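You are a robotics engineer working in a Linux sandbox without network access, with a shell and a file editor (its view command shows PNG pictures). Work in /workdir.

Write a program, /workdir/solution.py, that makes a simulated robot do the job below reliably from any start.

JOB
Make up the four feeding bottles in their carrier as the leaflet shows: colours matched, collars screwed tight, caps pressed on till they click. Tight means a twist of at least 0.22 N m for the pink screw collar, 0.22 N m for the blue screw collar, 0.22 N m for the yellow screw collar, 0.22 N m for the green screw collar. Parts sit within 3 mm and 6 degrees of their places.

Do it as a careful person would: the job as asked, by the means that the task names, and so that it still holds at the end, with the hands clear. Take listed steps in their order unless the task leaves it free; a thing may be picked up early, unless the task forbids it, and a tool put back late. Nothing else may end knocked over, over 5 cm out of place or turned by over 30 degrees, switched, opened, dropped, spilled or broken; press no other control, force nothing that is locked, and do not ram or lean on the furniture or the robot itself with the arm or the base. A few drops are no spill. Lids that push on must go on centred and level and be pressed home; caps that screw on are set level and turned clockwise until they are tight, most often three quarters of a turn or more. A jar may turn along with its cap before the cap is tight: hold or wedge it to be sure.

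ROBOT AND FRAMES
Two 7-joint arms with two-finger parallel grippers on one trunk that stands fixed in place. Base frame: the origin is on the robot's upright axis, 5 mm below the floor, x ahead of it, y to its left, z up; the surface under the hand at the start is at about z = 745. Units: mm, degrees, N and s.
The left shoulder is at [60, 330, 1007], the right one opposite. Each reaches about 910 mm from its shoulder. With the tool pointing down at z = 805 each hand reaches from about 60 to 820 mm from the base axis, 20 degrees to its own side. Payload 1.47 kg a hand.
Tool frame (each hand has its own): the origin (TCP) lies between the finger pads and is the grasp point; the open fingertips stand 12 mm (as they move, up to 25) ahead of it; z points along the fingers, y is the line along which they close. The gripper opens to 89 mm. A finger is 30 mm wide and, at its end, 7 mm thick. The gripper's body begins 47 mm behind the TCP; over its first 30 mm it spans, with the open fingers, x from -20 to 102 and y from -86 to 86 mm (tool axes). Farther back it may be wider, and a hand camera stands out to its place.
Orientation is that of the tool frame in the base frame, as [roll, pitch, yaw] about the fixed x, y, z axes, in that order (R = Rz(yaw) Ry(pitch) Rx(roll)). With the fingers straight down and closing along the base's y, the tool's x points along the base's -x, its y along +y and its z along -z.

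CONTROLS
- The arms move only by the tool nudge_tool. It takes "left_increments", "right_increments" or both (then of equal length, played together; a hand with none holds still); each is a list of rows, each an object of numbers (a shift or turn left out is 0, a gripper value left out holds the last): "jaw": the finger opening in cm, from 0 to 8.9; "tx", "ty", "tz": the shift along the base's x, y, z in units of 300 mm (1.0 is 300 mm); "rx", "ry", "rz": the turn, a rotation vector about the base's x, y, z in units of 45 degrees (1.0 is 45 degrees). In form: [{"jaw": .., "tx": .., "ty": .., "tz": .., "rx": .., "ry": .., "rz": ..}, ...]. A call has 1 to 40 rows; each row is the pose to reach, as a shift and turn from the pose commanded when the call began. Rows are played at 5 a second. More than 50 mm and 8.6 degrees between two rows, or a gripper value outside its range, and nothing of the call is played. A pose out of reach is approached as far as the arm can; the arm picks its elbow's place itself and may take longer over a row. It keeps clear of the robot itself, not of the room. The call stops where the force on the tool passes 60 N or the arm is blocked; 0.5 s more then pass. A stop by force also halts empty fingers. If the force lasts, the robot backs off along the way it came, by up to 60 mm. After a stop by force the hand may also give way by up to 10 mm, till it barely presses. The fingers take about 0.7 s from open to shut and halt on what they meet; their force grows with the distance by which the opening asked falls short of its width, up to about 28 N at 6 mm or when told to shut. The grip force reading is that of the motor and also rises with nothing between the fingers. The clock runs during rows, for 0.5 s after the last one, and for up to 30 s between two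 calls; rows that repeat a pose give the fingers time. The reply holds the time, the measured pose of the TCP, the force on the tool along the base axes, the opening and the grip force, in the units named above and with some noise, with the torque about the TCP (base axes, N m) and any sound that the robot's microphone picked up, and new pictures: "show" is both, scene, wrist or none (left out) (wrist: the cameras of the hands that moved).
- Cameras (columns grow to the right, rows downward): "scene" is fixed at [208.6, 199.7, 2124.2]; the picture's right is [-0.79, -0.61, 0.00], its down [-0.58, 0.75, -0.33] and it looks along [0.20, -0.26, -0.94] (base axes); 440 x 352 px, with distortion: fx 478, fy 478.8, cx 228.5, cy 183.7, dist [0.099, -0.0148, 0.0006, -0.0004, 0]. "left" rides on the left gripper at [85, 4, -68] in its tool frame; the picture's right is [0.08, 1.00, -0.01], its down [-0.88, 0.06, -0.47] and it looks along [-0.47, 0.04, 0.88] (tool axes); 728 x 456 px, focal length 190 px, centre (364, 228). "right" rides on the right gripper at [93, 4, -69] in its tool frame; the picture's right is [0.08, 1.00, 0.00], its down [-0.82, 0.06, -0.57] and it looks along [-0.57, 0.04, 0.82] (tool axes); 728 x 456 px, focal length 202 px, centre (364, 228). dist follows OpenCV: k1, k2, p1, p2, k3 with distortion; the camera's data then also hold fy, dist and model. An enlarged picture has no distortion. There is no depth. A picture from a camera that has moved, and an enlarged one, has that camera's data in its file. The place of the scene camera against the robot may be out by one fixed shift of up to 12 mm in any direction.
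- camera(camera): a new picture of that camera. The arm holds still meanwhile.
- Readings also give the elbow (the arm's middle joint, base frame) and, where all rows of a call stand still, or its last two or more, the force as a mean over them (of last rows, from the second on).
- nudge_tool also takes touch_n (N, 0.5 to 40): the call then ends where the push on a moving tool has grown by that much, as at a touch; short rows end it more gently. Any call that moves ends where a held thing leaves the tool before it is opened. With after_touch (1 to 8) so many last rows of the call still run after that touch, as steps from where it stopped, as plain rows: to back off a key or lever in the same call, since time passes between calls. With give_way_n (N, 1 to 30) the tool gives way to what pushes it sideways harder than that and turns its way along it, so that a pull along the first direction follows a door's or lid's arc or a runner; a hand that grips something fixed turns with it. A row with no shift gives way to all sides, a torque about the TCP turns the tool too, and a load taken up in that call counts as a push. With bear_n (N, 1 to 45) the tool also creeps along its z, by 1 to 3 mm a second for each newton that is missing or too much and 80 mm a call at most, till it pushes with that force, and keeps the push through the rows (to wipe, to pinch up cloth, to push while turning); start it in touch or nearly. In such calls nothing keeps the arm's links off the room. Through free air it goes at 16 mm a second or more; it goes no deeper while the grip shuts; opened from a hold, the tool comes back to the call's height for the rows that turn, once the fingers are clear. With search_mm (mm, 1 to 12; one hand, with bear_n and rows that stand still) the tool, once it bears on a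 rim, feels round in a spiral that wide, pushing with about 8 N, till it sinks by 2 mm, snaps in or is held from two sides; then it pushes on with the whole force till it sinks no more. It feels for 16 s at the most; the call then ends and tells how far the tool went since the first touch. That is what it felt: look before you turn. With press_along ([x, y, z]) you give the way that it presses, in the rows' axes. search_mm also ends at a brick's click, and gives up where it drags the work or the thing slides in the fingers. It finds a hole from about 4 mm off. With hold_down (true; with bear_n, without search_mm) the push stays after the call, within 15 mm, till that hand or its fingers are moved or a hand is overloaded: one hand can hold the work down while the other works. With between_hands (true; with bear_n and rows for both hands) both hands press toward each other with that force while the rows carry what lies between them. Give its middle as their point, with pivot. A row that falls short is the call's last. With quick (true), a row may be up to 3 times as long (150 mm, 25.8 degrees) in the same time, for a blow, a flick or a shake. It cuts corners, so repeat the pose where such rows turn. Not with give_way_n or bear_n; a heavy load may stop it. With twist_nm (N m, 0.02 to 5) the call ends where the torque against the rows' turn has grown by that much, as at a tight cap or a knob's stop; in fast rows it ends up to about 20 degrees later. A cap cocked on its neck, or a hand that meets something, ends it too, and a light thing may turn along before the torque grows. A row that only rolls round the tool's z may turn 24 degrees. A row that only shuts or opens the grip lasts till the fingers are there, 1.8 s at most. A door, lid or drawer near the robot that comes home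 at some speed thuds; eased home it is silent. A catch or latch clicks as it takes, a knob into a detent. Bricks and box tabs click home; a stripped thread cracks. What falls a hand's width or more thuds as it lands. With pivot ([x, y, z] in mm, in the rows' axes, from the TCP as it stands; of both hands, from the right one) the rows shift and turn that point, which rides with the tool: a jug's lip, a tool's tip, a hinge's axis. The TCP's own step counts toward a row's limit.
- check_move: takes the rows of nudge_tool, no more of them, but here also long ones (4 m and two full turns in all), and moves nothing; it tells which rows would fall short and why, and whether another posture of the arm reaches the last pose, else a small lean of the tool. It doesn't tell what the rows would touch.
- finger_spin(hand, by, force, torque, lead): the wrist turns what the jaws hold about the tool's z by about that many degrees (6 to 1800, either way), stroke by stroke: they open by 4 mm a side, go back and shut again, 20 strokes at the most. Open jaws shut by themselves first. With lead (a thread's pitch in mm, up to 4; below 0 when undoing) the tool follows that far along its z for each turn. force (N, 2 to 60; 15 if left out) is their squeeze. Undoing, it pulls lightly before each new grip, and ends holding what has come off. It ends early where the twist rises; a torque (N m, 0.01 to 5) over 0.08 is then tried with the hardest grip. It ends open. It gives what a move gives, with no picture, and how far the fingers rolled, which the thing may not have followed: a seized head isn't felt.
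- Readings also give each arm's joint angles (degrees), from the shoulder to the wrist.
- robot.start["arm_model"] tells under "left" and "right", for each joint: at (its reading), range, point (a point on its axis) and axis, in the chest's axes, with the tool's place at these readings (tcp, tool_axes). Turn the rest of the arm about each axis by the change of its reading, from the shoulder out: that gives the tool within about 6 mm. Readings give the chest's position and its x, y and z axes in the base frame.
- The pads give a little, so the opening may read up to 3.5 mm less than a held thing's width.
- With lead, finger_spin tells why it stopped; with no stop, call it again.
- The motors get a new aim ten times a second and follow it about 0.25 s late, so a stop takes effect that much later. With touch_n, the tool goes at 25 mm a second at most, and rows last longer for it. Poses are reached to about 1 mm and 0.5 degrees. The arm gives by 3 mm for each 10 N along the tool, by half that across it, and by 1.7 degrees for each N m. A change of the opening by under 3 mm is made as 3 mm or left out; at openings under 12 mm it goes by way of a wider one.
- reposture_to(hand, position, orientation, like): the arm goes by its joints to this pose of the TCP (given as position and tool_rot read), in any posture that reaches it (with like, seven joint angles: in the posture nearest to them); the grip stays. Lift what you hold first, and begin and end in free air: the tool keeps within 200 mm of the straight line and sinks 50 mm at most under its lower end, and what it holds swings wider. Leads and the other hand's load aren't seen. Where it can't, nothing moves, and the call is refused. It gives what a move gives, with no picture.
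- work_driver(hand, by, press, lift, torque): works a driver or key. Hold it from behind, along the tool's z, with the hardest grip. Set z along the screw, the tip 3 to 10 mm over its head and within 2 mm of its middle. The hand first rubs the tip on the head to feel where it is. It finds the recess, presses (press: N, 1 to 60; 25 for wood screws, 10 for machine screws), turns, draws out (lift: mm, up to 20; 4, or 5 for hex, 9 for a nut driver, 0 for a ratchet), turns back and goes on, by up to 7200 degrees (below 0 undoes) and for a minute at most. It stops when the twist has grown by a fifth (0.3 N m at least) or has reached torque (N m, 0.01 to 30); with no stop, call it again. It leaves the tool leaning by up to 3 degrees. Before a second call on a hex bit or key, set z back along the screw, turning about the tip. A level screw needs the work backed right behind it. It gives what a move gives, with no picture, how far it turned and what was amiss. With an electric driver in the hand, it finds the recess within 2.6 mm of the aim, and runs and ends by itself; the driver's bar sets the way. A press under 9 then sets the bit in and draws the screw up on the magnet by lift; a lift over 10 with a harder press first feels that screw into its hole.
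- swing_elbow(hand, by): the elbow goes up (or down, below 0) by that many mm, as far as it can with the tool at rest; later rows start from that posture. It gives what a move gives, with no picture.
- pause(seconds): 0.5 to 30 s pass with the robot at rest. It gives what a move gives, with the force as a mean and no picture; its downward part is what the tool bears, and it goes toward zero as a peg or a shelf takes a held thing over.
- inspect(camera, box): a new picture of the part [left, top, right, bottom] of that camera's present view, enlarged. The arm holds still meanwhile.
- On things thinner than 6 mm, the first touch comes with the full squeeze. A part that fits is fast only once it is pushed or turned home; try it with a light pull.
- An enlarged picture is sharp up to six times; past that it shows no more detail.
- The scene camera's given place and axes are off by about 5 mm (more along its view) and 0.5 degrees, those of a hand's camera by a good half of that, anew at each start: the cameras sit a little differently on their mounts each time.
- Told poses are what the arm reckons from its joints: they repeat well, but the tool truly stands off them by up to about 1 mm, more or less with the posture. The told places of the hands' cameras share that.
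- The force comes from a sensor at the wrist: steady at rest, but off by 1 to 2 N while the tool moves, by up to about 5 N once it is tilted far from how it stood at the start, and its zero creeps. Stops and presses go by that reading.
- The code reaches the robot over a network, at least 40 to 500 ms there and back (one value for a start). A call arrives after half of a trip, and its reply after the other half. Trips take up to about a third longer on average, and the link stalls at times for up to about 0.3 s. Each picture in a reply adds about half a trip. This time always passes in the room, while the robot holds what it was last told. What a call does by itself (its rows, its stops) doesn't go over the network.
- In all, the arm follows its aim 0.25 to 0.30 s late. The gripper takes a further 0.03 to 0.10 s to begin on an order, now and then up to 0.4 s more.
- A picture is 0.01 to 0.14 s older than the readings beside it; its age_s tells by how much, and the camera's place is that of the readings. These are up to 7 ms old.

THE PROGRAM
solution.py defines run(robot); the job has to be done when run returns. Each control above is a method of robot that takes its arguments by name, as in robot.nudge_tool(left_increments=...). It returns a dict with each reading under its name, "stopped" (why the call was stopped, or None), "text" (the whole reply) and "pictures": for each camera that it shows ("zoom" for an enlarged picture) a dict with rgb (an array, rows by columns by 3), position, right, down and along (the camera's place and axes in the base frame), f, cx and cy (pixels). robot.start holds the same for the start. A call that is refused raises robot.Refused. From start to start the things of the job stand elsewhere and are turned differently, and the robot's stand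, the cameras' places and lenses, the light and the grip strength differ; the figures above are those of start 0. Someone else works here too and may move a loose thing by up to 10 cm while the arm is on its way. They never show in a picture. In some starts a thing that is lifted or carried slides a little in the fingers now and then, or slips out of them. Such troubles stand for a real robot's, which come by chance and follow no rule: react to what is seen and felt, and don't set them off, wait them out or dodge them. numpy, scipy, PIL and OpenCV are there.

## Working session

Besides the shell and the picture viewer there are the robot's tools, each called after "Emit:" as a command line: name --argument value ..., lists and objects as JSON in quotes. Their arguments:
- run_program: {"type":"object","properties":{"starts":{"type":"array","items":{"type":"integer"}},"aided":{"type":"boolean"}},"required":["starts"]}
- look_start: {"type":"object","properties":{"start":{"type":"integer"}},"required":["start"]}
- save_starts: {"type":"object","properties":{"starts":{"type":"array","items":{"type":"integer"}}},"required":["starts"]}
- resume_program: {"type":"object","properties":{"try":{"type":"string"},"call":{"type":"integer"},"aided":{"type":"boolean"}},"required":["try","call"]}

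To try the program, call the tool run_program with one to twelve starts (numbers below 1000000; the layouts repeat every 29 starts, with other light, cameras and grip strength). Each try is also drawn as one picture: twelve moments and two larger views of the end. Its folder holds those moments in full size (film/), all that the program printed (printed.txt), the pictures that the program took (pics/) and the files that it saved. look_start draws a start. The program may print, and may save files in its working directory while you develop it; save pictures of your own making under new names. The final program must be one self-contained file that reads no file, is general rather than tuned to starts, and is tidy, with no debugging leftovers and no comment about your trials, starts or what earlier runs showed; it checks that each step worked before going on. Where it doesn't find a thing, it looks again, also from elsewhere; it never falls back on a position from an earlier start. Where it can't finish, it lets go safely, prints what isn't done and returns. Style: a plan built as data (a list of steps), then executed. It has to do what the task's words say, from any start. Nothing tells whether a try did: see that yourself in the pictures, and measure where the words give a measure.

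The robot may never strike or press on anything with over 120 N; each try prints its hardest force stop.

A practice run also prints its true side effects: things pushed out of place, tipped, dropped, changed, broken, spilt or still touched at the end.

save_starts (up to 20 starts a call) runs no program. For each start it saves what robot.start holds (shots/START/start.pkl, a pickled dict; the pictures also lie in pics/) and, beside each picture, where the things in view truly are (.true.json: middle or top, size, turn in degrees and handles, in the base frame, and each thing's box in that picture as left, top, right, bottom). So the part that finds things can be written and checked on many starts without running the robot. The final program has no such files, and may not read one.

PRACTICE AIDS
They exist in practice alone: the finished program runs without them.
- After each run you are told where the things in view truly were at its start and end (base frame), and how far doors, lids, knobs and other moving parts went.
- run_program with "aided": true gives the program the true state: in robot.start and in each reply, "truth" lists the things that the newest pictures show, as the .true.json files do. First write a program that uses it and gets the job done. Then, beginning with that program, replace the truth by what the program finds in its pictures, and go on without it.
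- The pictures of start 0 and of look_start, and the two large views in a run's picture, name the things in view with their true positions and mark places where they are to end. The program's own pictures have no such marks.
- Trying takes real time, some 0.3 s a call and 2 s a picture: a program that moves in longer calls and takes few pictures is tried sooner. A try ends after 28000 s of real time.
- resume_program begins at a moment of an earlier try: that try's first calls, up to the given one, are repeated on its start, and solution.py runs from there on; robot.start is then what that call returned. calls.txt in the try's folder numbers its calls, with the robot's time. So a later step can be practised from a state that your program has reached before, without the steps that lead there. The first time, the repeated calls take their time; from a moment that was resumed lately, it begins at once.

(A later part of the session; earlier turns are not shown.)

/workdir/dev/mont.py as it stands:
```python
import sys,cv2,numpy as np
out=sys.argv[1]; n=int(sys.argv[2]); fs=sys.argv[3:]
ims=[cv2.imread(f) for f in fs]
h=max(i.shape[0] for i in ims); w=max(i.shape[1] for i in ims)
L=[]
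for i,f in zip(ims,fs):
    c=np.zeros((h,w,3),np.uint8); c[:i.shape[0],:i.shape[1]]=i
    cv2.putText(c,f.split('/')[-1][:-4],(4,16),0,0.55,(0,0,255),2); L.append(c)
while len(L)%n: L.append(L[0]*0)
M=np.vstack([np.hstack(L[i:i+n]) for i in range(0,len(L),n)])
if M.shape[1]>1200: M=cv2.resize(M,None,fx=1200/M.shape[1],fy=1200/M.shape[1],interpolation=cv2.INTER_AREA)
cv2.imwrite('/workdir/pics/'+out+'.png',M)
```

```bash
cd /workdir; cat dev/src/c_vision.py dev/src/d_kin.py
```

```text
# ---------------------------------------------------------------- seeing

@dataclass
class Lens:
    """What has been learnt about a hand camera: the error of its mount and its colour cast."""
    error: np.ndarray = field(default_factory=lambda: np.zeros(6))
    gain: np.ndarray = field(default_factory=lambda: np.ones(3))


def edge_field(rgb):
    """Edges as complex numbers: the angle is twice that of the edge's normal, size 1 is barely visible."""
    rgb = cv2.GaussianBlur(rgb, (0, 0), 0.8)
    slope = (cv2.Sobel(rgb, -1, 1, 0) + 1j * cv2.Sobel(rgb, -1, 0, 1)) / 8
    edges = (slope ** 2).mean(-1)
    return (edges / (2.5 * np.median(np.abs(edges)) + (0.3 + rgb.mean(-1) / 200) ** 2)).astype(np.complex64)


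def soften(edges, blur):
    edges = edges / (np.abs(edges) + 4)
    return cv2.GaussianBlur(edges[..., None].view(np.float32), (0, 0), blur).view(np.complex64)[..., 0]


class View:
    """One picture with its camera; pixels are complex numbers (column + i row)."""

    def __init__(self, picture, lens, blinds=()):
        self.lens, self.rgb, self.f = lens, np.float32(picture["rgb"]), picture["f"]
        self.centre = complex(picture["cx"] - 0.5, picture["cy"] - 0.5)
        self.told = np.array(picture["position"]), np.array([picture[k] for k in ("right", "down", "along")]).T
        self.open = np.pad(np.ones(np.subtract(self.rgb.shape[:2], 6), np.float32), 3)
        for *point, radius in blinds:
            if (point - self.eye) @ self.axes[:, 2] > 1.5 * radius:
                rim = self.pixels(point + circle(1, 0.5) * (radius + 1.5) @ frame(unit(point - self.eye)).T)
                cv2.fillConvexPoly(self.open, np.int32(np.c_[rim.real, rim.imag]), 0)
        self.edges = edge_field(self.rgb) * self.open

    @property
    def eye(self):
        return self.told[0] + self.told[1] @ self.lens.error[:3]

    @property
    def axes(self):
        return self.told[1] @ Rot.from_rotvec(self.lens.error[3:], degrees=True).as_matrix()

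    def pixels(self, points):
        local = (points - self.eye.astype(points.dtype)) @ self.axes.astype(points.dtype)
        return self.centre + self.f * (local[..., 0] + 1j * local[..., 1]) / np.maximum(local[..., 2], 1)

    def unsqueezed(self, centre, R, ratio):
        """The view in which a part looks round again that has been squeezed to a ratio of its width along R's y."""
        warp, view = R * [min(1 / ratio, 1.02), ratio, 1] @ R.T, copy(self)
        view.told = centre + np.linalg.solve(warp, self.eye - centre), warp @ self.axes
        view.lens = Lens(gain=self.lens.gain)
        return view

    def read(self, image, pixels):
        rows, columns = image.shape[:2]
        return image[np.clip(pixels.imag + 0.5, 0, rows - 1).astype(int),
                     np.clip(pixels.real + 0.5, 0, columns - 1).astype(int)]

    def trust(self, points):
        """How well the picture shows each point: best from close by, not at all where it is blind."""
        return self.read(self.open, self.pixels(points)) * (300 / length(points - self.eye)) ** 4

    def hsv(self):
        return cv2.split(cv2.cvtColor(cv2.blur(self.rgb, (3, 3)) * np.float32(self.lens.gain), cv2.COLOR_RGB2HSV))

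    def likeness(self, colour):
        """How much each pixel looks like a colour, or like white for None."""
        hue, saturation, value = self.hsv()
        if colour is None:
            return np.exp(-(saturation / 0.22) ** 2) * value / np.percentile(value, 99.5)
        off = (hue - HUES[colour] + 180) % 360 - 180
        return np.exp(-(off / 28) ** 2) * np.tanh((saturation / 0.42) ** 2) * np.minimum(value / 40, 1)


def facing(foot, axis, eye):
    """Axes of a part (or of a stack of poses) with x toward an eye."""
    return frame(axis, np.cross(axis, eye - foot) + 1e-6)


class Trace:
    """One part's outline in one view, with the picture's edges sampled across it."""

    STEP = 0.15

    def __init__(self, view, part, cover, reach):
        axes = facing(part.foot, part.axis, view.eye)
        local, tangents = outline(part.kind, (view.eye - part.foot) @ axes / part.size)
        points = part.foot + local * part.size @ axes.T
        shown = view.read(view.open, view.pixels(points)) > 0
        for other in cover:
            shown[shown] = ~other.hides(points[shown], view.eye)
        self.view, self.side, self.local, points = view, axes[:, 1], local[shown], points[shown]
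        self.pixels = view.pixels(points)
        across = unit(np.cross(tangents[shown] @ axes.T, points - view.eye))
        normal = 1j * (view.pixels(points + 0.1 * tangents[shown] @ axes.T) - self.pixels) + 1e-9
        self.normal = normal * ((view.pixels(points + across) - self.pixels) / normal).real
        self.peaks = self.edge_peaks(int(reach / self.STEP))

    def edge_peaks(self, count):
        """Strength (0 to 1) of the edges that run along the outline, at each step across it."""
        if not len(self.pixels):
            return np.zeros((0, 2 * count + 1), np.float32)
        at = np.complex64(self.pixels[:, None] + self.normal[:, None] * self.STEP * np.arange(-count - 1, count + 2))
        edges = cv2.remap(self.view.edges[..., None].view(np.float32), at[..., None].view(np.float32), None,
                          cv2.INTER_CUBIC).view(np.complex64)[..., 0]
        power = np.maximum((edges * (np.abs(self.normal) / self.normal)[:, None] ** 2).real - 0.6 * np.abs(edges), 0)
        peak = (power[:, 1:-1] > power[:, :-2]) & (power[:, 1:-1] >= power[:, 2:])
        return np.float32(peak * (power ** 1.5 / (power ** 1.5 + 2))[:, 1:-1])

    def offsets(self, part):
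        """How far, across itself, the outline moves when the part takes another pose."""
        points = part.foot + self.local * part.size @ frame(part.axis, self.side).T
        return ((self.view.pixels(points) - self.pixels) / self.normal).real


def spread_peaks(peaks, blur):
    """Each peak widened to a bell, keeping the highest where bells overlap."""
    out = peaks.copy()
    for k in range(1, min(int(2.5 * blur / Trace.STEP) + 1, peaks.shape[1])):
        bell = np.float32(np.exp(-0.5 * (k * Trace.STEP / blur) ** 2))
        np.maximum(out[:, k:], peaks[:, :-k] * bell, out=out[:, k:])
        np.maximum(out[:, :-k], peaks[:, k:] * bell, out=out[:, :-k])
    return out


def fit(views, posed, spread, cover=()):
    """Lay outlines on the pictures' edges.

    posed(values) gives the parts for some free values, each expected within about its spread of zero.
    Returns the parts at the best values, each with its match.
    """
    spread, x, random = np.array(spread, float), np.zeros(len(spread)), np.random.default_rng(0)
    grain = max(0.3, 0.6 * min(length(posed(x)[0].foot - view.eye) / view.f for view in views))
    for reach, blurs in ((12, (4, 3, 2, 1.5, 1)), (4, (1.5, 1)), (4, ())):
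        parts = posed(x * spread)
        traces = [(i, Trace(view, part, [*cover, *(p for p in parts if p is not part)], reach))
                  for view in views for i, part in enumerate(parts)]
        peaks = np.vstack([trace.peaks for _, trace in traces])
        if len(peaks) < 15:
            return [replace(part, match=0.0) for part in parts]
        nudged = [posed((x + 0.01 * e) * spread) for e in np.eye(len(x))]
        J = np.array([np.concatenate([trace.offsets(n[i]) for i, trace in traces]) for n in nudged]).T * 100
        across = (np.arange(peaks.shape[1]) - peaks.shape[1] // 2) * Trace.STEP
        step, scatter = np.zeros(len(x)), np.eye(len(x)) * (reach / 12) ** 3
        for blur in blurs:
            tries = np.vstack([step, random.multivariate_normal(step, scatter, 150 * len(x))])
            few = slice(None, None, len(peaks) // 300 + 1)
            table = np.pad(spread_peaks(peaks[few], min(blur * grain, 2))[:, 1:-1], ((0, 0), (1, 1)))
            cells = np.clip((tries @ J[few].T - across[0]) / Trace.STEP + 0.5, 0, len(across) - 1).astype(int)
            score = table[np.arange(len(table)), cells].mean(1) - 0.004 * ((x + tries) ** 2).sum(1)
            best = tries[np.argsort(-score)[:8 * len(x)]]
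            step, scatter = best[0], np.atleast_2d(np.cov(best.T)) + 1e-4 * np.eye(len(x))
        for _ in range(8):
            pull = peaks * np.exp(-0.5 * ((across - (J @ step)[:, None]) / (1.3 * grain)) ** 2)
            weight, target = pull.max(1), across[pull.argmax(1)]
            step = np.linalg.solve(J.T * weight @ J + 2 * np.eye(len(x)), J.T * weight @ target - 2 * x)
        x = x + step
    owner = np.concatenate([np.full(len(trace.peaks), i) for i, trace in traces])
    return [replace(part, match=weight[owner == i].sum() / max((owner == i).sum(), 15))
            for i, part in enumerate(posed(x * spread))]


def refit(views, part, shift, lean=0.01, cover=()):
    """Fit one part's place and lean, given how far each may be off."""
    return fit(views, lambda v: [part.moved(v[:3], v[3:])], [*shift, lean, lean], cover)[0]


def plainer(near, far):
    """Of two fits the one that assumes less, unless the other is clearly better."""
    return far if far.match > near.match + 0.06 else near


def colour_share(views, maps, points):
    """The mean of per-view likeness maps at points, weighted by how well each view shows them."""
    trust = np.array([view.trust(points) for view in views])
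    seen = np.array([view.read(image, view.pixels(points)) for view, image in zip(views, maps)])
    return (trust * seen).sum(0) / (trust.sum(0) + 0.02)


def core_points(kind, size, foot, axis):
    ring = (circle(1, 1.1) * kind.core[0] + Z * kind.core[1]) * size
    return foot[..., None, :] + ring @ np.swapaxes(frame(axis), -1, -2)


def shows(views, part, least=0.6):
    """Whether a fitted part is really there, going by its outline and its colour."""
    points = core_points(part.kind, part.size, part.foot, part.axis)
    seen = points[sum(view.trust(points) for view in views) > 0]
    share = colour_share(views, [view.likeness(part.colour) for view in views], seen).sum() / max(len(seen), 1)
    log("shows", part.kind.name, part.colour, part.foot, "tilt %.1f match %.2f colour %.2f" % (part.tilt, part.match, share))  #dev
    keep(views, part)  #dev
    return part.match + np.interp(share, [0, 0.28, 1], [0, 0.22, 0.32]) + 0.18 * bool(part.kind.clear) > least


def in_batches(function, *arrays):
    """A function of rows, applied a few thousand rows at a time to spare memory."""
    return np.concatenate([function(*(a[i:i + 4000] for a in arrays)) for i in range(0, len(arrays[0]), 4000)])


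def search(views, kind, size, colour, spots, tilts, count):
    """The likeliest poses of a kind of part that rests at one of the tilts over one of the spots."""
    maps = [view.likeness(colour) for view in views]
    edges = [soften(view.edges, 1.0) for view in views]
    busy = [cv2.blur(np.abs(soften(view.edges, 1.5)) ** 2, (int(view.f / 6),) * 2) for view in views]

    def promise(cores):
        share = colour_share(views, maps, core_points(kind, size, cores - Z * size * kind.core[1], Z)).mean(1)
        return share * np.tanh(colour_share(views, busy, cores) / 0.035) ** 2

    def merit(feet, axes):
        middles = feet + axes * size * height(kind) / 2
        total, weight = np.zeros(len(feet)), np.full(len(feet), 0.05)
        for view, soft in zip(views, edges):
            trust = view.trust(middles)
            near = trust > 0.1
            table = outlines(kind)[(angle(axes[near], view.eye - middles[near]) / 5).astype(int)]
            table = table @ np.float32(size * facing(feet[near], axes[near], view.eye).transpose(0, 2, 1))[:, None]
            points = np.float32(feet[near])[:, None] + table[:, 0]
            pixels = view.pixels(points)
            run = view.pixels(points + table[:, 1]) - pixels + 1e-6
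            total[near] -= trust[near] * (view.read(soft, pixels) * np.conj(run) / run).real.mean(1)
            weight[near] += trust[near] * view.read(view.open, pixels).mean(1)
        return total / weight * np.sqrt(colour_share(views, maps, core_points(kind, size, feet, axes)).mean(1))

    feet, axes = [], []
    for tilt in tilts:
        heads = leaning(tilt, np.linspace(0, 360, int(45 * np.sin(np.radians(tilt))) + 1, endpoint=False))
        cores = spots + Z * size * (rest_height(kind, tilt) + kind.core[1] * heads[0, 2])
        cores = cores[np.argsort(-in_batches(promise, cores))[:int(40000 / len(heads) ** 0.9)]]
        feet.append((cores[:, None] - heads * size * kind.core[1]).reshape(-1, 3))
        axes.append(np.tile(heads, (len(cores), 1)))
    feet, axes, found = np.vstack(feet), np.vstack(axes), []
    score, middles = in_batches(merit, feet, axes), feet + axes * size * height(kind) / 2
    for _ in range(count):
        i = score.argmax()
        found.append(Part(kind, feet[i].copy(), axes[i].copy(), size, colour, score[i]))
        score[(length(middles - middles[i]) < 15) & (axes @ axes[i] > 0.85)] = -1
    return found


CELL, CHART = 3.0, ((120, 1170), (-750, 750))


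def chart(views, z, draw):
    """A plan of the level z, as the mean over views of draw(view, its pixels of the plan's cells)."""
    x, y = np.meshgrid(np.arange(*CHART[0], CELL), np.arange(*CHART[1], CELL))
    points = np.dstack([x, y, np.full_like(x, z)])
    trust = [cv2.erode(view.trust(points), np.ones((5, 5))) for view in views]
    return sum(t * draw(view, view.pixels(points)) for t, view in zip(trust, views)) / (sum(trust) + 0.01)


def draw_edges(view, pixels):
    flat = cv2.remap(cv2.blur(view.rgb, (2, 2)), np.float32(pixels.real + 0.5), np.float32(pixels.imag + 0.5),
                     cv2.INTER_LINEAR, borderMode=cv2.BORDER_REFLECT)
    return soften(edge_field(flat), 0.5)


def stamp_on(plan, points, weights, yaws, allowed=True):
    """Best score, place and yaw of a pattern of weighted points on a plan; complex weights are edges."""
    half, best = int(length(points).max() / CELL) + 2, (-np.inf,)
    for yaw in yaws:
        cells = np.round(points @ turn(Z, yaw)[:2, :2].T / CELL).astype(int) + half
        stamp = np.zeros((2 * half + 1,) * 2, np.complex64)
        np.add.at(stamp, (cells[:, 1], cells[:, 0]), weights * np.exp(2j * np.radians(yaw) * np.iscomplexobj(weights)))
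        score = allowed * sum(cv2.filter2D(np.float32(part(plan)), -1, part(stamp), borderType=cv2.BORDER_CONSTANT)
                              for part in (np.real, np.imag)) / np.abs(weights).sum()
        row, column = np.unravel_index(score.argmax(), score.shape)
        if score[row, column] > best[0]:
            best = score[row, column], np.array([CHART[0][0] + column * CELL, CHART[1][0] + row * CELL]), yaw
    return best


@dataclass
class Carrier:
    centre: np.ndarray      # on the table
    yaw: float
    size: float
    match: float = 0.0

    def rings(self):
        feet = self.centre + self.size * (leaning(90, self.yaw + 45 + 90 * np.arange(4)) * PITCH * 2 ** 0.5 + Z * PLATE)
        return [Part(RING, foot, Z, self.size) for foot in feet]

    def refit(self, views, shift, yaw, size=1e-5, cover=()):
        rings = fit(views, lambda v: Carrier(self.centre + v[:3], self.yaw + v[3], self.size + v[4]).rings(),
                    [*shift, yaw, size], cover)
        across, size = rings[0].foot - rings[1].foot, rings[0].size
        return Carrier(np.mean([ring.foot for ring in rings], 0) - Z * PLATE * size,
                       np.degrees(np.arctan2(across[1], across[0])), size, np.mean([ring.match for ring in rings]))


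def spot_carrier(views, table, sizes):
    """The carrier's four rings in whichever view shows them best, for a guess of the table's height."""
    out, best = circle(31, 3), []
    for view, size in product(views, sizes):
        plan = chart([view], table + size * (PLATE + height(RING)), draw_edges)
        points = np.vstack([ring.foot + out * RING.core[0] * size for ring in Carrier(0 * Z, 0, size).rings()])
        score, place, yaw = stamp_on(plan, points[:, :2], np.tile((out @ [1, 1j, 0]) ** 2, 4), range(-45, 45, 5))
        best.append((score, Carrier(np.array([*place, table]), yaw, size, score), view))
    return max(best, key=lambda b: b[0])[1:]


def calibrate(lens, views, carrier, plate=None, size=None):
    """Find a camera's mount error from views of the carrier from several sides; returns the carrier.

    The height of the carrier's plate and its size are given where they are known already.
    """
    def jostled(start, v):
        spin = Rot.from_rotvec(v[3:], degrees=True).as_matrix()
        return [replace(r, foot=start.centre + v[:3] + spin @ (r.foot - start.centre), axis=spin @ Z)
                for r in start.rings()]

    def marks(view, rings):
        return view.pixels(np.array([ring.at(z) for ring in rings for z in (0, height(RING))]))

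    def misses(v):
        lens.error = v[:6]
        rings = Carrier(v[6:9], *v[9:]).rings()
        off = np.concatenate([(marks(view, rings) - seen) * length(view.eye - v[6:9]) / view.f for view, seen in good])
        level = (v[8] - carrier.centre[2]) / 30 if plate is None else v[8] + PLATE * v[10] - plate
        return np.r_[off.real, off.imag, v[:3] / 8, v[3:6] * 1.2, level, 3000 * (v[10] - size) if size else 0]

    good = []
    for view in views:
        rough = carrier.refit([view], (5, 5, 5), 1.5)
        rings = fit([view], lambda v: jostled(rough, v), [1, 1, 1, 0.5, 0.5, 0.3])
        if np.median([ring.match for ring in rings]) > 0.5:
            good.append((view, marks(view, rings)))
    if len(good) < 3:
        raise Trouble("the carrier is not where it was seen")
    v = least_squares(misses, np.r_[lens.error, carrier.centre, carrier.yaw, carrier.size], x_scale="jac").x
    if np.abs(misses(v)).max() > 2:
        lens.error = np.zeros(6)
        raise Trouble("the views of the carrier disagree")
    return Carrier(v[6:9], *v[9:], 1.0)


# ---------------------------------------------------------------- the robot's own shape

class Chain:
    """Batched forward and inverse kinematics of one arm, from the robot's own arm model."""

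    EASY = np.radians([0, 15, 0, 100, 0, 70, 0])

    def __init__(self, start, side):
        model = start["arm_model"][side]
        chest, axes = np.array(start["chest position"]), np.array(start["chest axes"]).T
        self.zero = np.radians(model["at"])
        self.points = np.array(model["point"]) @ axes.T + chest
        self.axes = unit(np.array(model["axis"]) @ axes.T)
        self.tcp = axes @ model["tcp"] + chest
        self.tool = Rot.from_matrix(axes @ np.array(model["tool_axes"]).T).as_matrix()
        self.low, self.high = np.radians(np.array(model["range"]) + [12, -12]).T
        self.low[[3, 5]] = np.radians([45, -40])

    def forward(self, q):
        """TCP, tool axes, joint points and joint axes for rows of joint angles."""
        R, t = np.tile(np.eye(3), (len(q), 1, 1)), np.zeros((len(q), 3))
        points, axes = [], []
        for j in range(7):
            points.append(R @ self.points[j] + t)
            axes.append(R @ self.axes[j])
            R = R @ Rot.from_rotvec(np.outer(q[:, j] - self.zero[j], self.axes[j])).as_matrix()
            t = points[-1] - R @ self.points[j]
        return R @ self.tcp + t, R @ self.tool, np.stack(points, 1), np.stack(axes, 1)

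    def solve(self, p, R, near=None, rounds=40):
        """Elbow-up postures for rows of tool poses, and a strain for each (infinite when out of reach)."""
        wrist = p - 250 * R[:, :, 2] - self.points[0]
        q = np.tile(self.EASY, (len(p), 1))
        q[:, 0] = np.arctan2(wrist[:, 1], wrist[:, 0]) * np.sign(self.axes[0, 2])
        q = q if near is None else np.array(near)
        for i in range(rounds):
            at, tool, points, axes = self.forward(q)
            spin = Rot.from_matrix(R @ tool.transpose(0, 2, 1)).as_rotvec()
            error = np.hstack([(p - at) / 300, spin if i > 4 else np.cross(tool[:, :, 2], R[:, :, 2])])
            J = np.concatenate([np.cross(axes, at[:, None] - points) / 300, axes], 2)
            J = J * np.where((q <= self.low) | (q >= self.high), [0.3] * 6 + [1], 1.0)[..., None]
            ease = (self.EASY - q) * [0, 0, 0.3, 0, 0.03, 0.03, 0.02] * (i < rounds - 10)
            gram = J.transpose(0, 2, 1) @ J + 0.003 * np.eye(6)
            step = (J @ np.linalg.solve(gram, (error - np.einsum("nji,nj->ni", J, ease))[..., None]))[..., 0] + ease
            q += step / np.maximum(1, np.abs(step[:, :6]).max(1, keepdims=True) / 0.4)
            q[:, :6] = np.clip(q[:, :6], self.low[:6], self.high[:6])
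            q[:, 6] = (q[:, 6] + np.pi) % (2 * np.pi) - np.pi
        reached = (length(error) < 0.01) & (np.abs(q[:, 6]) < self.high[6])
        return q, np.where(reached, (q - self.EASY) ** 2 @ [0.05, 0, 0.5, 0.3, 0.25, 0.15, 0.15], np.inf)

    def swing(self, p, R, near):
        """Tool poses as the joints go evenly from one pose to another, or from and to the nearest in reach."""
        return self.forward(np.linspace(*self.solve(p, R, near, 20)[0], 25))[:2]


def fingertip(opening):
    """How far the fingertips stand ahead of the TCP."""
    return float(np.interp(opening, [22, 44, 56, 70, 89], [24.8, 23.3, 21.4, 18.2, 12.0]))


def finger_balls(opening):
    """Balls (x, y, z, radius) in the tool frame that fill both fingers."""
    tip, y = fingertip(opening), opening / 2
    balls = np.vstack([grid(np.linspace(-12, 12, 5), [y + 3.5], [tip - 3, tip - 8], [3.5]),
                       grid([-9, 0, 9], [y + 6.5], tip - np.array([15, 25, 35, 44]), [6.5])])
    return np.vstack([balls, balls * [1, -1, 1, 1]])


def palm_balls(opening, camera):
    """Balls in the tool frame that fill the finger links, the gripper's body, its camera and the wrist."""
    knuckle = (opening / 2 + 12, fingertip(opening) - 48)
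    bend = (np.interp(opening, [0, 20, 56, 89], [45, 54, 69, 80]), np.interp(opening, [20, 56, 89], [-46, -54, -65]))
    links = np.array([(0, y, z, 9) for y, z in along_line([knuckle, bend, (50, -80)], 13)])
    body = [grid([-15, 2, 19], [-40, -20, 0, 20, 40], [-56], [10.5]), grid([2], [-24, 0, 24], [-77], [30]),
            grid([0], [-15, 15], [-108, -135], [38]), grid([0], [0], [-170, -205, -245], [44]),
            grid([-44], [-9, 9], [-92, -109], [15]), [(*(camera + [7, 0, -13]), 21)],
            [(*(camera / 2 + [22, 0, -66]), 13)]]
    return np.vstack([links, links * [1, -1, 1, 1], *body])


def arm_balls(chain, q):
    """Balls in the base frame from the arm's foot to its wrist, for rows of joint angles."""
    points, axes = (np.swapaxes(rows, 0, 1) for rows in chain.forward(q)[2:])
    shoulder, elbow, wrist = points[[0, 3, 5]]
    back = axes[4] * np.sign((axes[4] * (elbow - wrist)).sum(1, keepdims=True))
    balls = [(shoulder - Z * 110, 70), ((shoulder + points[2]) / 2, 65), ((elbow + wrist + back * 240) / 2, 58)]
    balls += [(wrist + back * far, 50) for far in (120, 180, 240)]
    for side in (1, -1):
        balls += [(shoulder + side * axes[1] * 55, 70), (elbow + side * axes[3] * 60, 62),
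                  (wrist + side * axes[5] * 42, 52), (wrist + side * axes[5] * 42 + back * 65, 48)]
    return np.stack([np.c_[centres, np.full(len(q), radius)] for centres, radius in balls], 1)


def bulky(balls):
    """Of rows of balls, only those of the arm and of the gripper's thick end."""
    return balls[..., balls.reshape(-1, *balls.shape[-2:])[0, :, 3] > 35, :]


def carried(balls, p, R):
    """Tool-frame balls at rows of tool poses."""
    centres = p[:, None] + balls[:, :3] @ R.transpose(0, 2, 1)
    return np.concatenate([centres, np.broadcast_to(balls[:, 3:], (*centres.shape[:2], 1))], 2)


def gap_between(balls, others):
    """Least gap between each row of balls and one other set of balls."""
    a, b = balls[..., :3], others[:, :3]
    apart = np.sqrt(np.maximum((a ** 2).sum(-1)[..., None] + (b ** 2).sum(-1) - 2 * a @ b.T, 0))
    return (apart - balls[..., 3:] - others[:, 3]).min((-1, -2))
```

```bash
cd /workdir; python3 dev/mont.py a 2 runs/024_start30/k0418_ring.jpg runs/024_start44/k0330_tube.jpg; cat dev/hooks.py; cat dev/sum.sh; cat dev/load.py; cat dev/dry2.py; nproc
```

```text
import pickle as _pk, time as _time, os as _os
np.set_printoptions(precision=1,suppress=True,linewidth=250)
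_S=dict(t=0,n=0,k=0,f=None,m=0)
def log(*a):
    if _S['f'] is None: _S['f']=open('log.txt','a') if not _os.path.exists('dev') else __import__('sys').stdout
    print('%6.1f'%_S['t'],*[('%.2f'%x if isinstance(x,(float,np.floating)) else x) for x in a],file=_S['f'],flush=True)
def told(hand,reply):
    _S['t']=reply['time_s']
    extra=[x for x in reply['text'].split('\n') if not x.startswith(('left_','right_','chest','time_s','truth','arm_model'))]
    extra=[x[:170] for x in extra if 'force on the tool changed' not in x and 'joints allow' not in x and 'stops so far' not in x and 'torque grew' not in x]
    if extra and _S['t']>0: log('   told',hand.side,extra)
def keep(views,part):
    if _os.path.exists('dev'): return
    v=views[-1]; im=np.uint8(v.rgb*(0.6+0.4*v.open[...,None]))[...,::-1].copy()
    t=Trace(v,part,[],0.6)
    for u,w in zip(t.pixels+0.5+0.5j,t.peaks.max(1) if len(t.peaks) else []): cv2.circle(im,(int(u.real),int(u.imag)),1,(0,0,255) if w>0.3 else (255,0,0),-1)
    cv2.imwrite('k%04d_%s.jpg'%(_S['t'],part.kind.name),im,[1,70])
def mark(job,step,tries):
    log('STEP',_S['m'],step.title,tries,'cpu %.0f'%_time.process_time())
    if job.scene:
        sc=job.scene; P=lambda p:(p.kind.name,p.foot,p.axis,p.size,p.colour)
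        _pk.dump(dict(carrier=(sc.carrier.centre,sc.carrier.yaw,sc.size),trays=sc.trays,leaflet=sc.leaflet,pockets=sc.pockets,loose=[P(p) for p in sc.loose],stacks={c:[P(p) for p in s] for c,s in sc.stacks.items()},lens=[(h.lens.error,h.lens.gain) for h in job.hands],tight=job.fast[COLLAR]),open('s%02d.pkl'%_S['m'],'wb'))
    _S['m']+=1
for d in runs/$1_*; do echo "== $d  sags $(grep -c ' sag ' $d/log.txt) handovers $(grep -c handover $d/log.txt) again $(grep -c 'again \[' $d/log.txt) snaps $(grep -c 'snap' $d/log.txt) twists $(grep screwed $d/log.txt | awk '{printf "%s ",$5}')"; grep "TROUBLE\|told\|slide" $d/log.txt | grep -v "\['heard: snap'\]" | grep -v "elbow\|changed its posture" | cut -c1-${2:-210}; done
import glob,pickle,json,time,sys
exec(''.join(open(f).read() for f in sorted(glob.glob('/workdir/dev/src/*.py'))))
exec(open('/workdir/dev/hooks.py').read())
np.set_printoptions(precision=2,suppress=True,linewidth=200)
KS=(0,1,5,7,8,14,16,17,18,19,23,28)
def truth(k):
    S={}
    for c in ('scene','left','right'):
        for t in json.load(open(f'/workdir/shots/{k}/pics/000_{c}.true.json'))['things']: S[tuple(t['centre'][:2])]=t
    return list(S.values())
def data(k):
    D=pickle.load(open(f'/workdir/runs/012_start{k}/data.pkl','rb')); L={h:Lens() for h in('left','right')}
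    for d in D:
        if 'pic' in d:
            b=np.vstack([finger_balls(d['opening']),palm_balls(d['opening'],np.array([90,4,-68.]))])
            d['view']=View(d['pic'],L[d['hand']],carried(b,d['p'][None],d['R'][None])[0])
    return D,L
def draw(v,parts,cover=(),k=1):
    im=np.uint8(v.rgb*(0.6+0.4*v.open[...,None]))[...,::-1].copy()
    if k>1: im=cv2.resize(im,None,fx=k,fy=k,interpolation=cv2.INTER_CUBIC)
    for p in parts:
        t=Trace(v,p,[*cover,*[q for q in parts if q is not p]],0.6)
        for u,w in zip((t.pixels+0.5+0.5j)*k,t.peaks.max(1)):
            cv2.circle(im,(int(u.real),int(u.imag)),0 if k==1 else 1,(0,0,255) if w>0.3 else (255,0,0),-1)
    return im
def mont(ims,n,name='a',w=1600):
    ims=list(ims)
    while len(ims)%n: ims.append(ims[0]*0)
    M=np.vstack([np.hstack(ims[i:i+n]) for i in range(0,len(ims),n)])
    if M.shape[1]>w: M=cv2.resize(M,None,fx=w/M.shape[1],fy=w/M.shape[1],interpolation=cv2.INTER_AREA)
    cv2.imwrite(f'/workdir/pics/{name}.png',M)
class Rims:
    def __init__(s): s.d={}
    def add(s,v,p,cover=(),win=1.3):
        t=Trace(v,p,cover,win); 
        if not len(t.peaks): return
        ac=(np.arange(t.peaks.shape[1])-t.peaks.shape[1]//2)*t.STEP
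        d=ac[t.peaks.argmax(1)]/p.size; w=t.peaks.max(1); l=t.local.copy()
        t.local=l+0.1*unit(l*[1,1,0]); a=t.offsets(p)*10/p.size; t.local=l+0.1*Z; b=t.offsets(p)*10/p.size
        V=np.array(p.kind.profile+p.kind.clear,float); rz=np.c_[length(l[:,:2]),l[:,2]]
        for i in range(len(l)):
            j=length(V-rz[i]).argmin()
            key=('rim',*V[j]) if length(V[j]-rz[i])<0.01 else ('flank',round(rz[i,0]/3)*3,round(rz[i,1]/6)*6)
            s.d.setdefault((p.kind.name,)+key,[]).append((a[i],b[i],d[i],w[i]))
    def show(s):
        for k in sorted(s.d,key=lambda k:(k[0],k[3],k[2])):
            A=np.array(s.d[k]); g=A[A[:,3]>0.6]
            if len(A)<25: continue
            if len(g)<5: print(k[0],k[1],float(k[2]),float(k[3]),len(A),'unseen'); continue
            x=np.zeros(2)
            for _ in range(10):
                w=1/(1+((g[:,2]-g[:,:2]@x)/0.3)**2); x=np.linalg.solve(g[:,:2].T*w@g[:,:2]+0.01*w.sum()*np.eye(2),g[:,:2].T*w@g[:,2])
            print(k[0],k[1],float(k[2]),float(k[3]),'n',len(A),'seen %.2f'%(len(g)/len(A)),'dr,dz',x,'mad %.2f'%np.median(abs(g[:,2]-g[:,:2]@x)))
def calibrated(k,touch=True):
    D,L=data(k); S=[d['view'] for d in D if d['kind']=='survey']; K=truth(k)[0]
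    c0=Carrier(np.array([*K['centre'][:2],K['foot_top_z'][0]+3]),K['yaw']+1,K['size'][0]/180*0.99); C={}
    for h in L:
        z=[d['z'] for d in D if d['kind']=='touch' and d['hand']==h][0]+0.3
        C[h]=calibrate(L[h],[d['view'] for d in D if d['kind']=='carrier' and d['hand']==h],c0,z if touch else None)
    return D,L,C,K
def scene_of(k):
    D,L,C,K=calibrated(k); c=C['left']; S=[d['view'] for d in D if d['kind']=='survey']
    for h in L:
        v=[d['view'] for d in D if d['kind']=='carrier' and d['hand']==h][1]
        w=np.median(v.read(v.rgb,v.pixels(c.centre+Z*10+circle(15,3)*15)),0); L[h].gain=w.mean()/w
    sc=Scene(c); sc.find_fixtures(S); sc.name_pockets(S)
    return D,S,sc
class FakeRobot:
    class Refused(Exception): pass
    def __init__(s,k): s.start=pickle.load(open(f'/workdir/shots/{k%29}/start.pkl','rb'))
KINDS={k.name:k for k in (BOTTLE,TUBE,TEAT,COLLAR,CAP,RING)}
def job_from(path,k):
    d=pickle.load(open(path,'rb')); j=Job(FakeRobot(k)); sc=j.scene=Scene(Carrier(*d['carrier'])); P=lambda t:Part(KINDS[t[0]],*t[1:])
    sc.trays,sc.leaflet,sc.pockets=d['trays'],d['leaflet'],d['pockets']; sc.loose=[P(t) for t in d['loose']]; sc.stacks={c:[P(t) for t in s] for c,s in d['stacks'].items()}
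    for h,(e,g) in zip(j.hands,d['lens']): h.lens.error,h.lens.gain=e,g
    j.fast[COLLAR]=list(d['tight']); j.unfolded=j.oriented=True
    return j
def view_of(run,call,lens):
    f=f'/workdir/runs/{run}/pics/{call:03d}_zoom'; d=json.load(open(f+'.json')); d['rgb']=cv2.imread(f+'.png')[...,::-1]
    return View(d,lens)
def call_at(run,t):
    T=[float(l.split()[1]) for l in open(f'/workdir/runs/{run}/calls.txt') if 'inspect' in l]
    N=sorted(int(f.split('/')[-1].split('_')[0]) for f in glob.glob(f'/workdir/runs/{run}/pics/*_zoom.png'))
    return N[np.abs(np.array(T)-t-0.1).argmin()]
# random fallen parts: can each be brought to its seat?
exec(open('/workdir/dev/dry.py').read())
kind=KINDS[sys.argv[1]]; N=int(sys.argv[2]); only=[int(a) for a in sys.argv[3:] if a.isdigit()]
import builtins,collections
ev=[]
def log(*a):
    if a[0] in('TROUBLE','handover'): ev.append(str(a[-1])[:45] if a[0]=='TROUBLE' else 'H')
    if only and a[0] in('TROUBLE','handover','choice','!!! unreachable'): _log(*a)
if not only: print=lambda *a,**k:None
res=collections.Counter()
for n in only or range(N):
    g=np.random.default_rng(n); k=(0,1,5,7,8,14,17,18,19,23)[n%10]
    j=job_from(f'dev/scenes/{k}.pkl',k); r=j.hands[0].robot; r.setup(j); sc=j.scene; order=list(SEATS); i=order.index(kind)
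    for kk in order[:i]:
        for c in COLOURS: sc.stacks[c].append(sc.seat(kk,c))
    sc.loose=[p for p in sc.loose if order.index(p.kind)>=i and not p.fallen]; mine=[p for p in sc.loose if p.kind is kind]; p=mine[g.integers(len(mine))]; sc.loose.remove(p); ob=sc.obstacles()
    tilts={TUBE:(75,135,180),CAP:(107,180)}.get(kind,kind.tilts); tilt=tilts[n//10%len(tilts)]
    for _ in range(500):
        spot=p.foot+np.r_[g.normal(0,45,2),0]; spot[2]=sc.floor(spot); ax=leaning(tilt,g.uniform(0,360))
        q=replace(p,axis=ax,foot=spot+(Z*rest_height(kind,tilt)-ax*[1,1,0]*height(kind)/2)*sc.size)
        if ob.query(q.cloud())[0].min()>2: break
    sc.loose.append(q); ev.clear(); st=Step('x',None,Job.add,(kind,)); t0=time.process_time()
    ch=Job.choose
    def choose(self,kind,pockets):
        keep=self.scene.loose; r=ch(self,kind,pockets)
        if any(r[0] is m for m in mine): raise Trouble('NO GRIP')
        return r
    Job.choose=choose
    while len(j.lacking(kind))==4 and len(j.troubles)<4 and 'NO GRIP' not in ev: j.attempt(st)
    Job.choose=ch
    ok=len(j.lacking(kind))<4; res[tilt,ok,tuple(e[:24] for e in ev) if ok else ()]+=1
    if not ok: builtins.print(n,'scene',k,'tilt',tilt,q.middle,q.axis,ev,flush=True)
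builtins.print(kind.name,*sorted(res.items()),sep='\n  ')
2
```

View /workdir/pics/a.png

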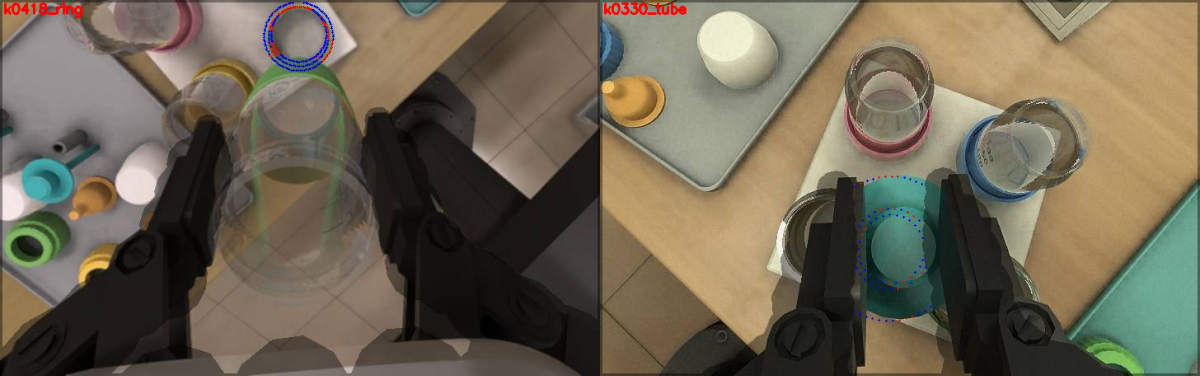

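```bash
cd /workdir; awk '$1>380 && $1<425' runs/024_start30/log.txt | cut -c1-200; echo; awk '$1>305 && $1<335' runs/024_start44/log.txt | cut -c1-200; echo; grep -n -A12 "slide" runs/024_start30/log.txt | cut -c1-200 | head -40; cat dev/dry.py
```

```text
 385.8 shows bottle green [775.4  95.6 744.8] tilt 0.1 match 0.51 colour 0.00
 392.8 grasp bottle width 56.0 opening 56.1 force 27.2
 397.5 load [ 0.   0.  -0.2] lean 0.1 0.51 0.51
 397.5 shows bottle green [582.2 -51.9 891.1] tilt 0.3 match 0.51 colour 0.44
 397.5 carrier [662.3 -40.3 740.5] -15.7 0.36
 397.5 shows ring green [604.4 -74.8 751.1] tilt 0.0 match 0.36 colour 0.46
 404.5    short left [603.5 -73.8 844. ] [603.6 -73.6 869.5] 0.21
 404.5 placed bottle left 24.8 [ 0.1  0.2 24.8] [0.1 0.1 0.1]
 408.0 load [ 0.2  0.2 -0. ] lean 0.2 0.52 0.52
 408.0 shows bottle green [585.3 -52.2 891.1] tilt 0.0 match 0.52 colour 0.43
 408.0 carrier [662.4 -40.4 740.5] -15.7 0.36
 408.0 shows ring green [604.7 -74.6 751.1] tilt 0.0 match 0.36 colour 0.49
 415.1    short left [603.7 -73.3 843.9] [603.6 -73.3 869.2] 0.33
 415.1 placed bottle left 24.6 [-0.1 -0.  24.6] [ 0.3 -0.2 -0.4]
 418.5 load [-0.2 -0.1 -0.2] lean 0.1 0.51 0.51
 418.5 shows bottle green [585.5 -51.6 891.1] tilt 0.1 match 0.51 colour 0.44
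 418.5 carrier [662.3 -40.3 740.5] -15.8 0.36
 418.5 shows ring green [604.5 -74.7 751.1] tilt 0.0 match 0.34 colour 0.50
 418.5 TROUBLE stand the bottles in their pockets the green pocket is not as it was left

 315.1 shows tube teal [ 775.6 -278.8  739.9] tilt 74.8 match 0.86 colour 0.89
 321.0 grasp tube width 23.2 opening 23.2 force 27.8
 330.1 load [0.3 0.1 0.1] lean 0.2 0.18 0.18
 330.1 shows tube teal [544.7  43.9 877.9] tilt 0.1 match 0.18 colour 0.88
 331.3 TROUBLE put in the vent tubes the tube is not seen in the fingers

40: 142.6 slide Carrier(centre=array([713.4, -65.9, 740.5]), yaw=np.float64(-13.724427742854393), size=np.float64(1.0600966961193692), match=0.0) Carrier(centre=array([653.4, -35.9, 740.5]), yaw=np.fl
41- 181.8 carrier [713.  -67.  740.5] -14.0 0.65
42- 181.8 shows ring green [ 653.9 -102.4  751.1] tilt 0.0 match 0.82 colour 0.64
43- 187.7 grasp ring width 68.7 opening 68.9 force 28.3
44- 195.6 TROUBLE have the carrier within reach the carrier is not where it was slid to
45- 227.3 carrier again (array([662.8, -41.3, 740. ]), np.float64(-15.856944071639605), np.float64(0.7798365239171081)) (array([662.8, -41.3, 740. ]), np.float64(-15.862221381107048), np.float64(0.782
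46- 247.0 stock teat latex [ 516.9 -348.4  764.7] tilt 0 match 0.73
47- 247.0 stock collar yellow [611.1 291.2 757.3] tilt 0 match 0.73
48- 247.0 stock teat latex [592.4 211.3 764.7] tilt 0 match 0.72
49- 247.0 stock cap None [ 684.6 -281.   767.1] tilt 0 match 0.71
50- 247.0 stock teat latex [ 586.3 -343.8  764.7] tilt 0 match 0.70
51- 247.0 stock cap None [ 553.7 -427.2  767.3] tilt 0 match 0.70
52- 247.0 stock tube teal [ 649.3 -371.7  785.2] tilt 0 match 0.68
# kinematic dry run: no vision, no contact
exec(open('/workdir/dev/load.py').read())
import traceback
class Dry(FakeRobot):
    def __init__(s,k):
        super().__init__(k); s.t=0; s.calls=0; s.pics=0; s.st={}
    def setup(s,job):
        s.job=job
        for h in job.hands:
            p,R,q=job.home(h); s.st[h.side]=dict(p=p,R=R,q=q,jaw=89.,f=0.,h=h); 
        for h in job.hands: h.note(s.reply()); h.aim=h.p,h.R
    def reply(s,stopped=None,text=''):
        r=dict(stopped=stopped,text=text,time_s=s.t)
        for k,v in s.st.items():
            r.update({k+'_position':v['p'],k+'_tool_rot':Rot.from_matrix(v['R']).as_euler('xyz',degrees=True),k+'_joint angles':np.degrees(v['q']),k+'_force':[0,0,0],k+'_torque':[0,0,0],k+'_opening':v['jaw'],k+'_grip_force':v['f']})
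        return r
    def track(s,v,p,R):
        c=v['h'].chain; q=v['q'][None].copy(); m=s.start['arm_model'][v['h'].side]; lo,hi=np.radians(m['range']).T
        for i in range(12):
            at,tool,pts,axes=c.forward(q)
            e=np.r_[(p-at[0])/300,Rot.from_matrix(R@tool[0].T).as_rotvec()]
            if length(e)<1e-3: break
            J=np.concatenate([np.cross(axes,at[:,None]-pts)/300,axes],2)[0]
            ea=(Chain.EASY-q[0])*np.array([0,0,.3,0,.03,.03,.02])*(i<2); q[0]=np.clip(q[0]+ea+J@np.linalg.solve(J.T@J+1e-3*np.eye(6),e-J.T@ea),lo,hi)
        v['q']=q[0]; return length(e)<0.01
    def nudge_tool(s,left_increments=None,right_increments=None,**kw):
        side='left' if left_increments else 'right'; rows=left_increments or right_increments; v=s.st[side]; p0,R0=v['p'],v['R']; s.calls+=1
        assert len(rows)<=40
        for r in rows:
            p=p0+300*np.array([r['tx'],r['ty'],r['tz']]); R=Rot.from_rotvec(45*np.array([r['rx'],r['ry'],r['rz']]),degrees=True).as_matrix()@R0
            d=length(p-v['p']); a=np.degrees(Rot.from_matrix(R@v['R'].T).magnitude()); assert d<50 and a<8.6,(d,a)
            s.t+=max(0.2,d/25 if 'touch_n' in kw else 0)
            if not s.track(v,p,R):
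                log('!!! unreachable',side,p,R[:,2],np.degrees(v['q'])); at,tool,_,_=v['h'].chain.forward(v['q'][None]); v['p'],v['R']=at[0],tool[0]; break
            v['p'],v['R']=p,R
            if 'jaw' in r: v['jaw']=r['jaw']*10; v['f']=0
        s.t+=0.8
        return s.reply(text='heard: snap'*any(f.name=='press' for f in traceback.extract_stack()))
    def swing_elbow(s,hand,by):
        v=s.st[hand]; v['q']=v['h'].chain.solve(v['p'][None],v['R'][None])[0][0]; s.t+=2; return s.reply()
    def reposture_to(s,hand,position,orientation,like):
        v=s.st[hand]; v['p']=np.array(position); v['R']=Rot.from_euler('xyz',orientation,degrees=True).as_matrix(); v['q']=np.radians(like); s.track(v,v['p'],v['R']); s.t+=4
        return s.reply()
def told(h,r): _S['t']=r['time_s']
def mark(job,step,tries): log('STEP',step.title,tries,'cpu %.0f'%time.process_time())
def fit(views,posed,spread,cover=()): return [replace(p,match=0.7) for p in posed(np.zeros(len(spread)))]
def shows(v,p,l=0): return True
Hand.load_view=lambda s,v:v
def _zoom(self,box,blinds): self.robot.pics+=1; self.robot.t+=0.5; return None
Hand.zoom=_zoom
def _has(self,grip,**k):
    v=self.robot.st[self.side]; v['jaw']=grip.width; v['f']=20; self.note(self.robot.reply()); return True
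Hand.shut_on=_has
Job.look_again=lambda s:None
Job.bear_down=lambda *a:None
Hand.feel=(lambda f:lambda s,p,R,way=Z,gently=10,touch=4:f(s,p,R,way,gently,touch)+(5 if sys._getframe(1).f_code.co_name=='press' else 0))(Hand.feel)
Job.wind=lambda s,*a:0.6
_log=log
def log(*a):
    if a[0] in ('choice','STEP','TROUBLE','twist','slide','handover','press from') or str(a[0]).startswith(('!!!','   reposture','   short')): 
        if a[0]!='STEP' or a[2] or V: _log(*a)
FakeRobot=Dry
V='-v' in sys.argv
if sys.argv[0].endswith('dry.py'):
  for k in [int(a) for a in sys.argv[1:] if a.isdigit()]:
    print('=====',k); t0=time.process_time()
    j=job_from(f'dev/scenes/{k}.pkl',k); r=j.hands[0].robot; r.setup(j)
    for h in j.hands: j.touch_plate(h)
    while (st:=next((s for s in PLAN if not s.done(j)),None)) and len(j.troubles)<2: j.attempt(st)
    print('left',len(j.left_to_do()),'sim %.0f calls %d pics %d cpu %.0f'%(r.t,r.calls,r.pics,time.process_time()-t0))
```

```bash
cd /workdir; awk '$1>247 && $1<520' runs/024_start30/log.txt | grep -v stock | cut -c1-230
```

```text
 280.1 shows bottle pink [ 767.2 -274.6  744.8] tilt 0.1 match 0.74 colour 0.36
 286.7 grasp bottle width 56.0 opening 56.1 force 28.1
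 291.8 load [0.3 0.1 0.5] lean 0.1 0.58 0.58
 291.8 shows bottle pink [723.5  -7.8 881.1] tilt 0.3 match 0.58 colour 0.22
 291.8 carrier [662.4 -41.2 740.3] -15.9 0.50
 291.8 shows ring pink [722.7  -7.7 751.1] tilt 0.0 match 0.63 colour 0.40
 299.6 placed bottle left -0.3 [ 0.2 -0.4 -0.3] [0.3 0.1 1.3]
 303.9 top bottle pink [-0.1 -0.7  0.2] tilt 0.1
 303.9 shows bottle pink [722.5  -8.5 751.3] tilt 0.1 match 0.67 colour 0.23
 303.9 STEP 5 stand the bottles in their pockets 0 cpu 172
 303.9 choice 0.80 [839.2 290.3 745.2] 0.00 left 32.00 55.97 180 0.10 blue
 313.4 shows bottle blue [839.7 290.6 744.6] tilt 0.5 match 0.63 colour 0.00
 320.4 grasp bottle width 56.0 opening 55.2 force 27.8
 326.1 load [-0.2 -0.3  0. ] lean 0.4 0.54 0.54
 326.1 shows bottle blue [625.  -74.5 891.2] tilt 0.4 match 0.54 colour 0.29
 326.1 carrier [662.8 -39.9 740.4] -15.6 0.48
 326.1 shows ring blue [696.6 -99.8 751.1] tilt 0.0 match 0.70 colour 0.86
 335.8 placed bottle left 0.1 [ 0.4 -0.1  0.1] [0.  0.1 2.1]
 341.1 top bottle blue [-0.1 -0.4  0.5] tilt 0.0
 341.1 shows bottle blue [ 696.6 -100.2  751.6] tilt 0.0 match 0.66 colour 0.32
 341.1 STEP 6 stand the bottles in their pockets 0 cpu 174
 341.1 choice 0.15 [ 694.6 -459.1  744.9] 0.00 right 0.00 55.97 170 0.05 yellow
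 350.2 shows bottle yellow [ 695.2 -458.7  744.9] tilt 0.1 match 0.72 colour 0.68
 357.0 grasp bottle width 56.0 opening 55.7 force 27.8
 363.0 load [-0.  -0.   0.1] lean 0.1 0.66 0.66
 363.0 shows bottle yellow [628.6  21.1 890.8] tilt 0.1 match 0.66 colour 0.70
 363.0 carrier [662.6 -41.7 740.5] -16.1 0.56
 363.0 shows ring yellow [629.3  18.6 751.1] tilt 0.0 match 0.73 colour 0.91
 371.2 placed bottle left 0.0 [ 0.3 -0.3  0. ] [-0.4  0.3  0.6]
 375.6 top bottle yellow [ 0.5 -0.1  0.5] tilt 0.1
 375.6 shows bottle yellow [629.9  18.4 751.6] tilt 0.1 match 0.67 colour 0.63
 375.6 STEP 7 stand the bottles in their pockets 0 cpu 176
 375.6 choice 0.55 [776.1  93.6 744.8] 0.00 left 22.00 55.97 160 0.08 green
 385.8 shows bottle green [775.4  95.6 744.8] tilt 0.1 match 0.51 colour 0.00
 392.8 grasp bottle width 56.0 opening 56.1 force 27.2
 397.5 load [ 0.   0.  -0.2] lean 0.1 0.51 0.51
 397.5 shows bottle green [582.2 -51.9 891.1] tilt 0.3 match 0.51 colour 0.44
 397.5 carrier [662.3 -40.3 740.5] -15.7 0.36
 397.5 shows ring green [604.4 -74.8 751.1] tilt 0.0 match 0.36 colour 0.46
 404.5    short left [603.5 -73.8 844. ] [603.6 -73.6 869.5] 0.21
 404.5 placed bottle left 24.8 [ 0.1  0.2 24.8] [0.1 0.1 0.1]
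 408.0 load [ 0.2  0.2 -0. ] lean 0.2 0.52 0.52
 408.0 shows bottle green [585.3 -52.2 891.1] tilt 0.0 match 0.52 colour 0.43
 408.0 carrier [662.4 -40.4 740.5] -15.7 0.36
 408.0 shows ring green [604.7 -74.6 751.1] tilt 0.0 match 0.36 colour 0.49
 415.1    short left [603.7 -73.3 843.9] [603.6 -73.3 869.2] 0.33
 415.1 placed bottle left 24.6 [-0.1 -0.  24.6] [ 0.3 -0.2 -0.4]
 418.5 load [-0.2 -0.1 -0.2] lean 0.1 0.51 0.51
 418.5 shows bottle green [585.5 -51.6 891.1] tilt 0.1 match 0.51 colour 0.44
 418.5 carrier [662.3 -40.3 740.5] -15.8 0.36
 418.5 shows ring green [604.5 -74.7 751.1] tilt 0.0 match 0.34 colour 0.50
 418.5 TROUBLE stand the bottles in their pockets the green pocket is not as it was left
 428.5    short left [778.7 120.5 835.2] [779.  120.7 838.5] 0.12
 441.4    sag right 36.62 [  4.6 -46.9  38.2 150.4  15.3  49.7  29.9] [ 43.3 -36.4   4.4 150.1 -20.3  50.9  58. ]
 442.6    swung [ 28.9 -38.3  17.  150.7  -9.2  48.6  49.1] [ 0.4 -0.4  0.4]
 457.0    sag left 23.59 [ 11.8 -43.7  32.  150.8   7.8  48.3  35.8] [ 43.1 -36.7   4.4 150.3 -20.   50.6  57.9]
 458.2    swung [ 29.9 -38.2  16.1 150.7  -9.7  48.5  49.6] [0.2 0.  0.1]
 468.7 carrier again (array([663. , -42.4, 740.3]), np.float64(-16.14267088296402), np.float64(0.5415228488507436)) (array([663. , -42.3, 740.3]), np.float64(-16.0972023536763), np.float64(0.5331143247333006))
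 486.8 shows tube teal [722.2  -9.  801.3] tilt 0.4 match 0.26 colour 0.00
 486.8 shows tube teal [ 696.1 -102.6  801.7] tilt 0.2 match 0.28 colour 0.00
 486.8 shows tube teal [624.8  20.9 795. ] tilt 3.9 match 0.32 colour 0.00
 486.8 missing []
 486.8 STEP 8 stand the bottles in their pockets 1 cpu 220
 486.8 choice 0.55 [781.9 120.  744.8] 0.00 left 22.00 55.97 170 0.08 green
```

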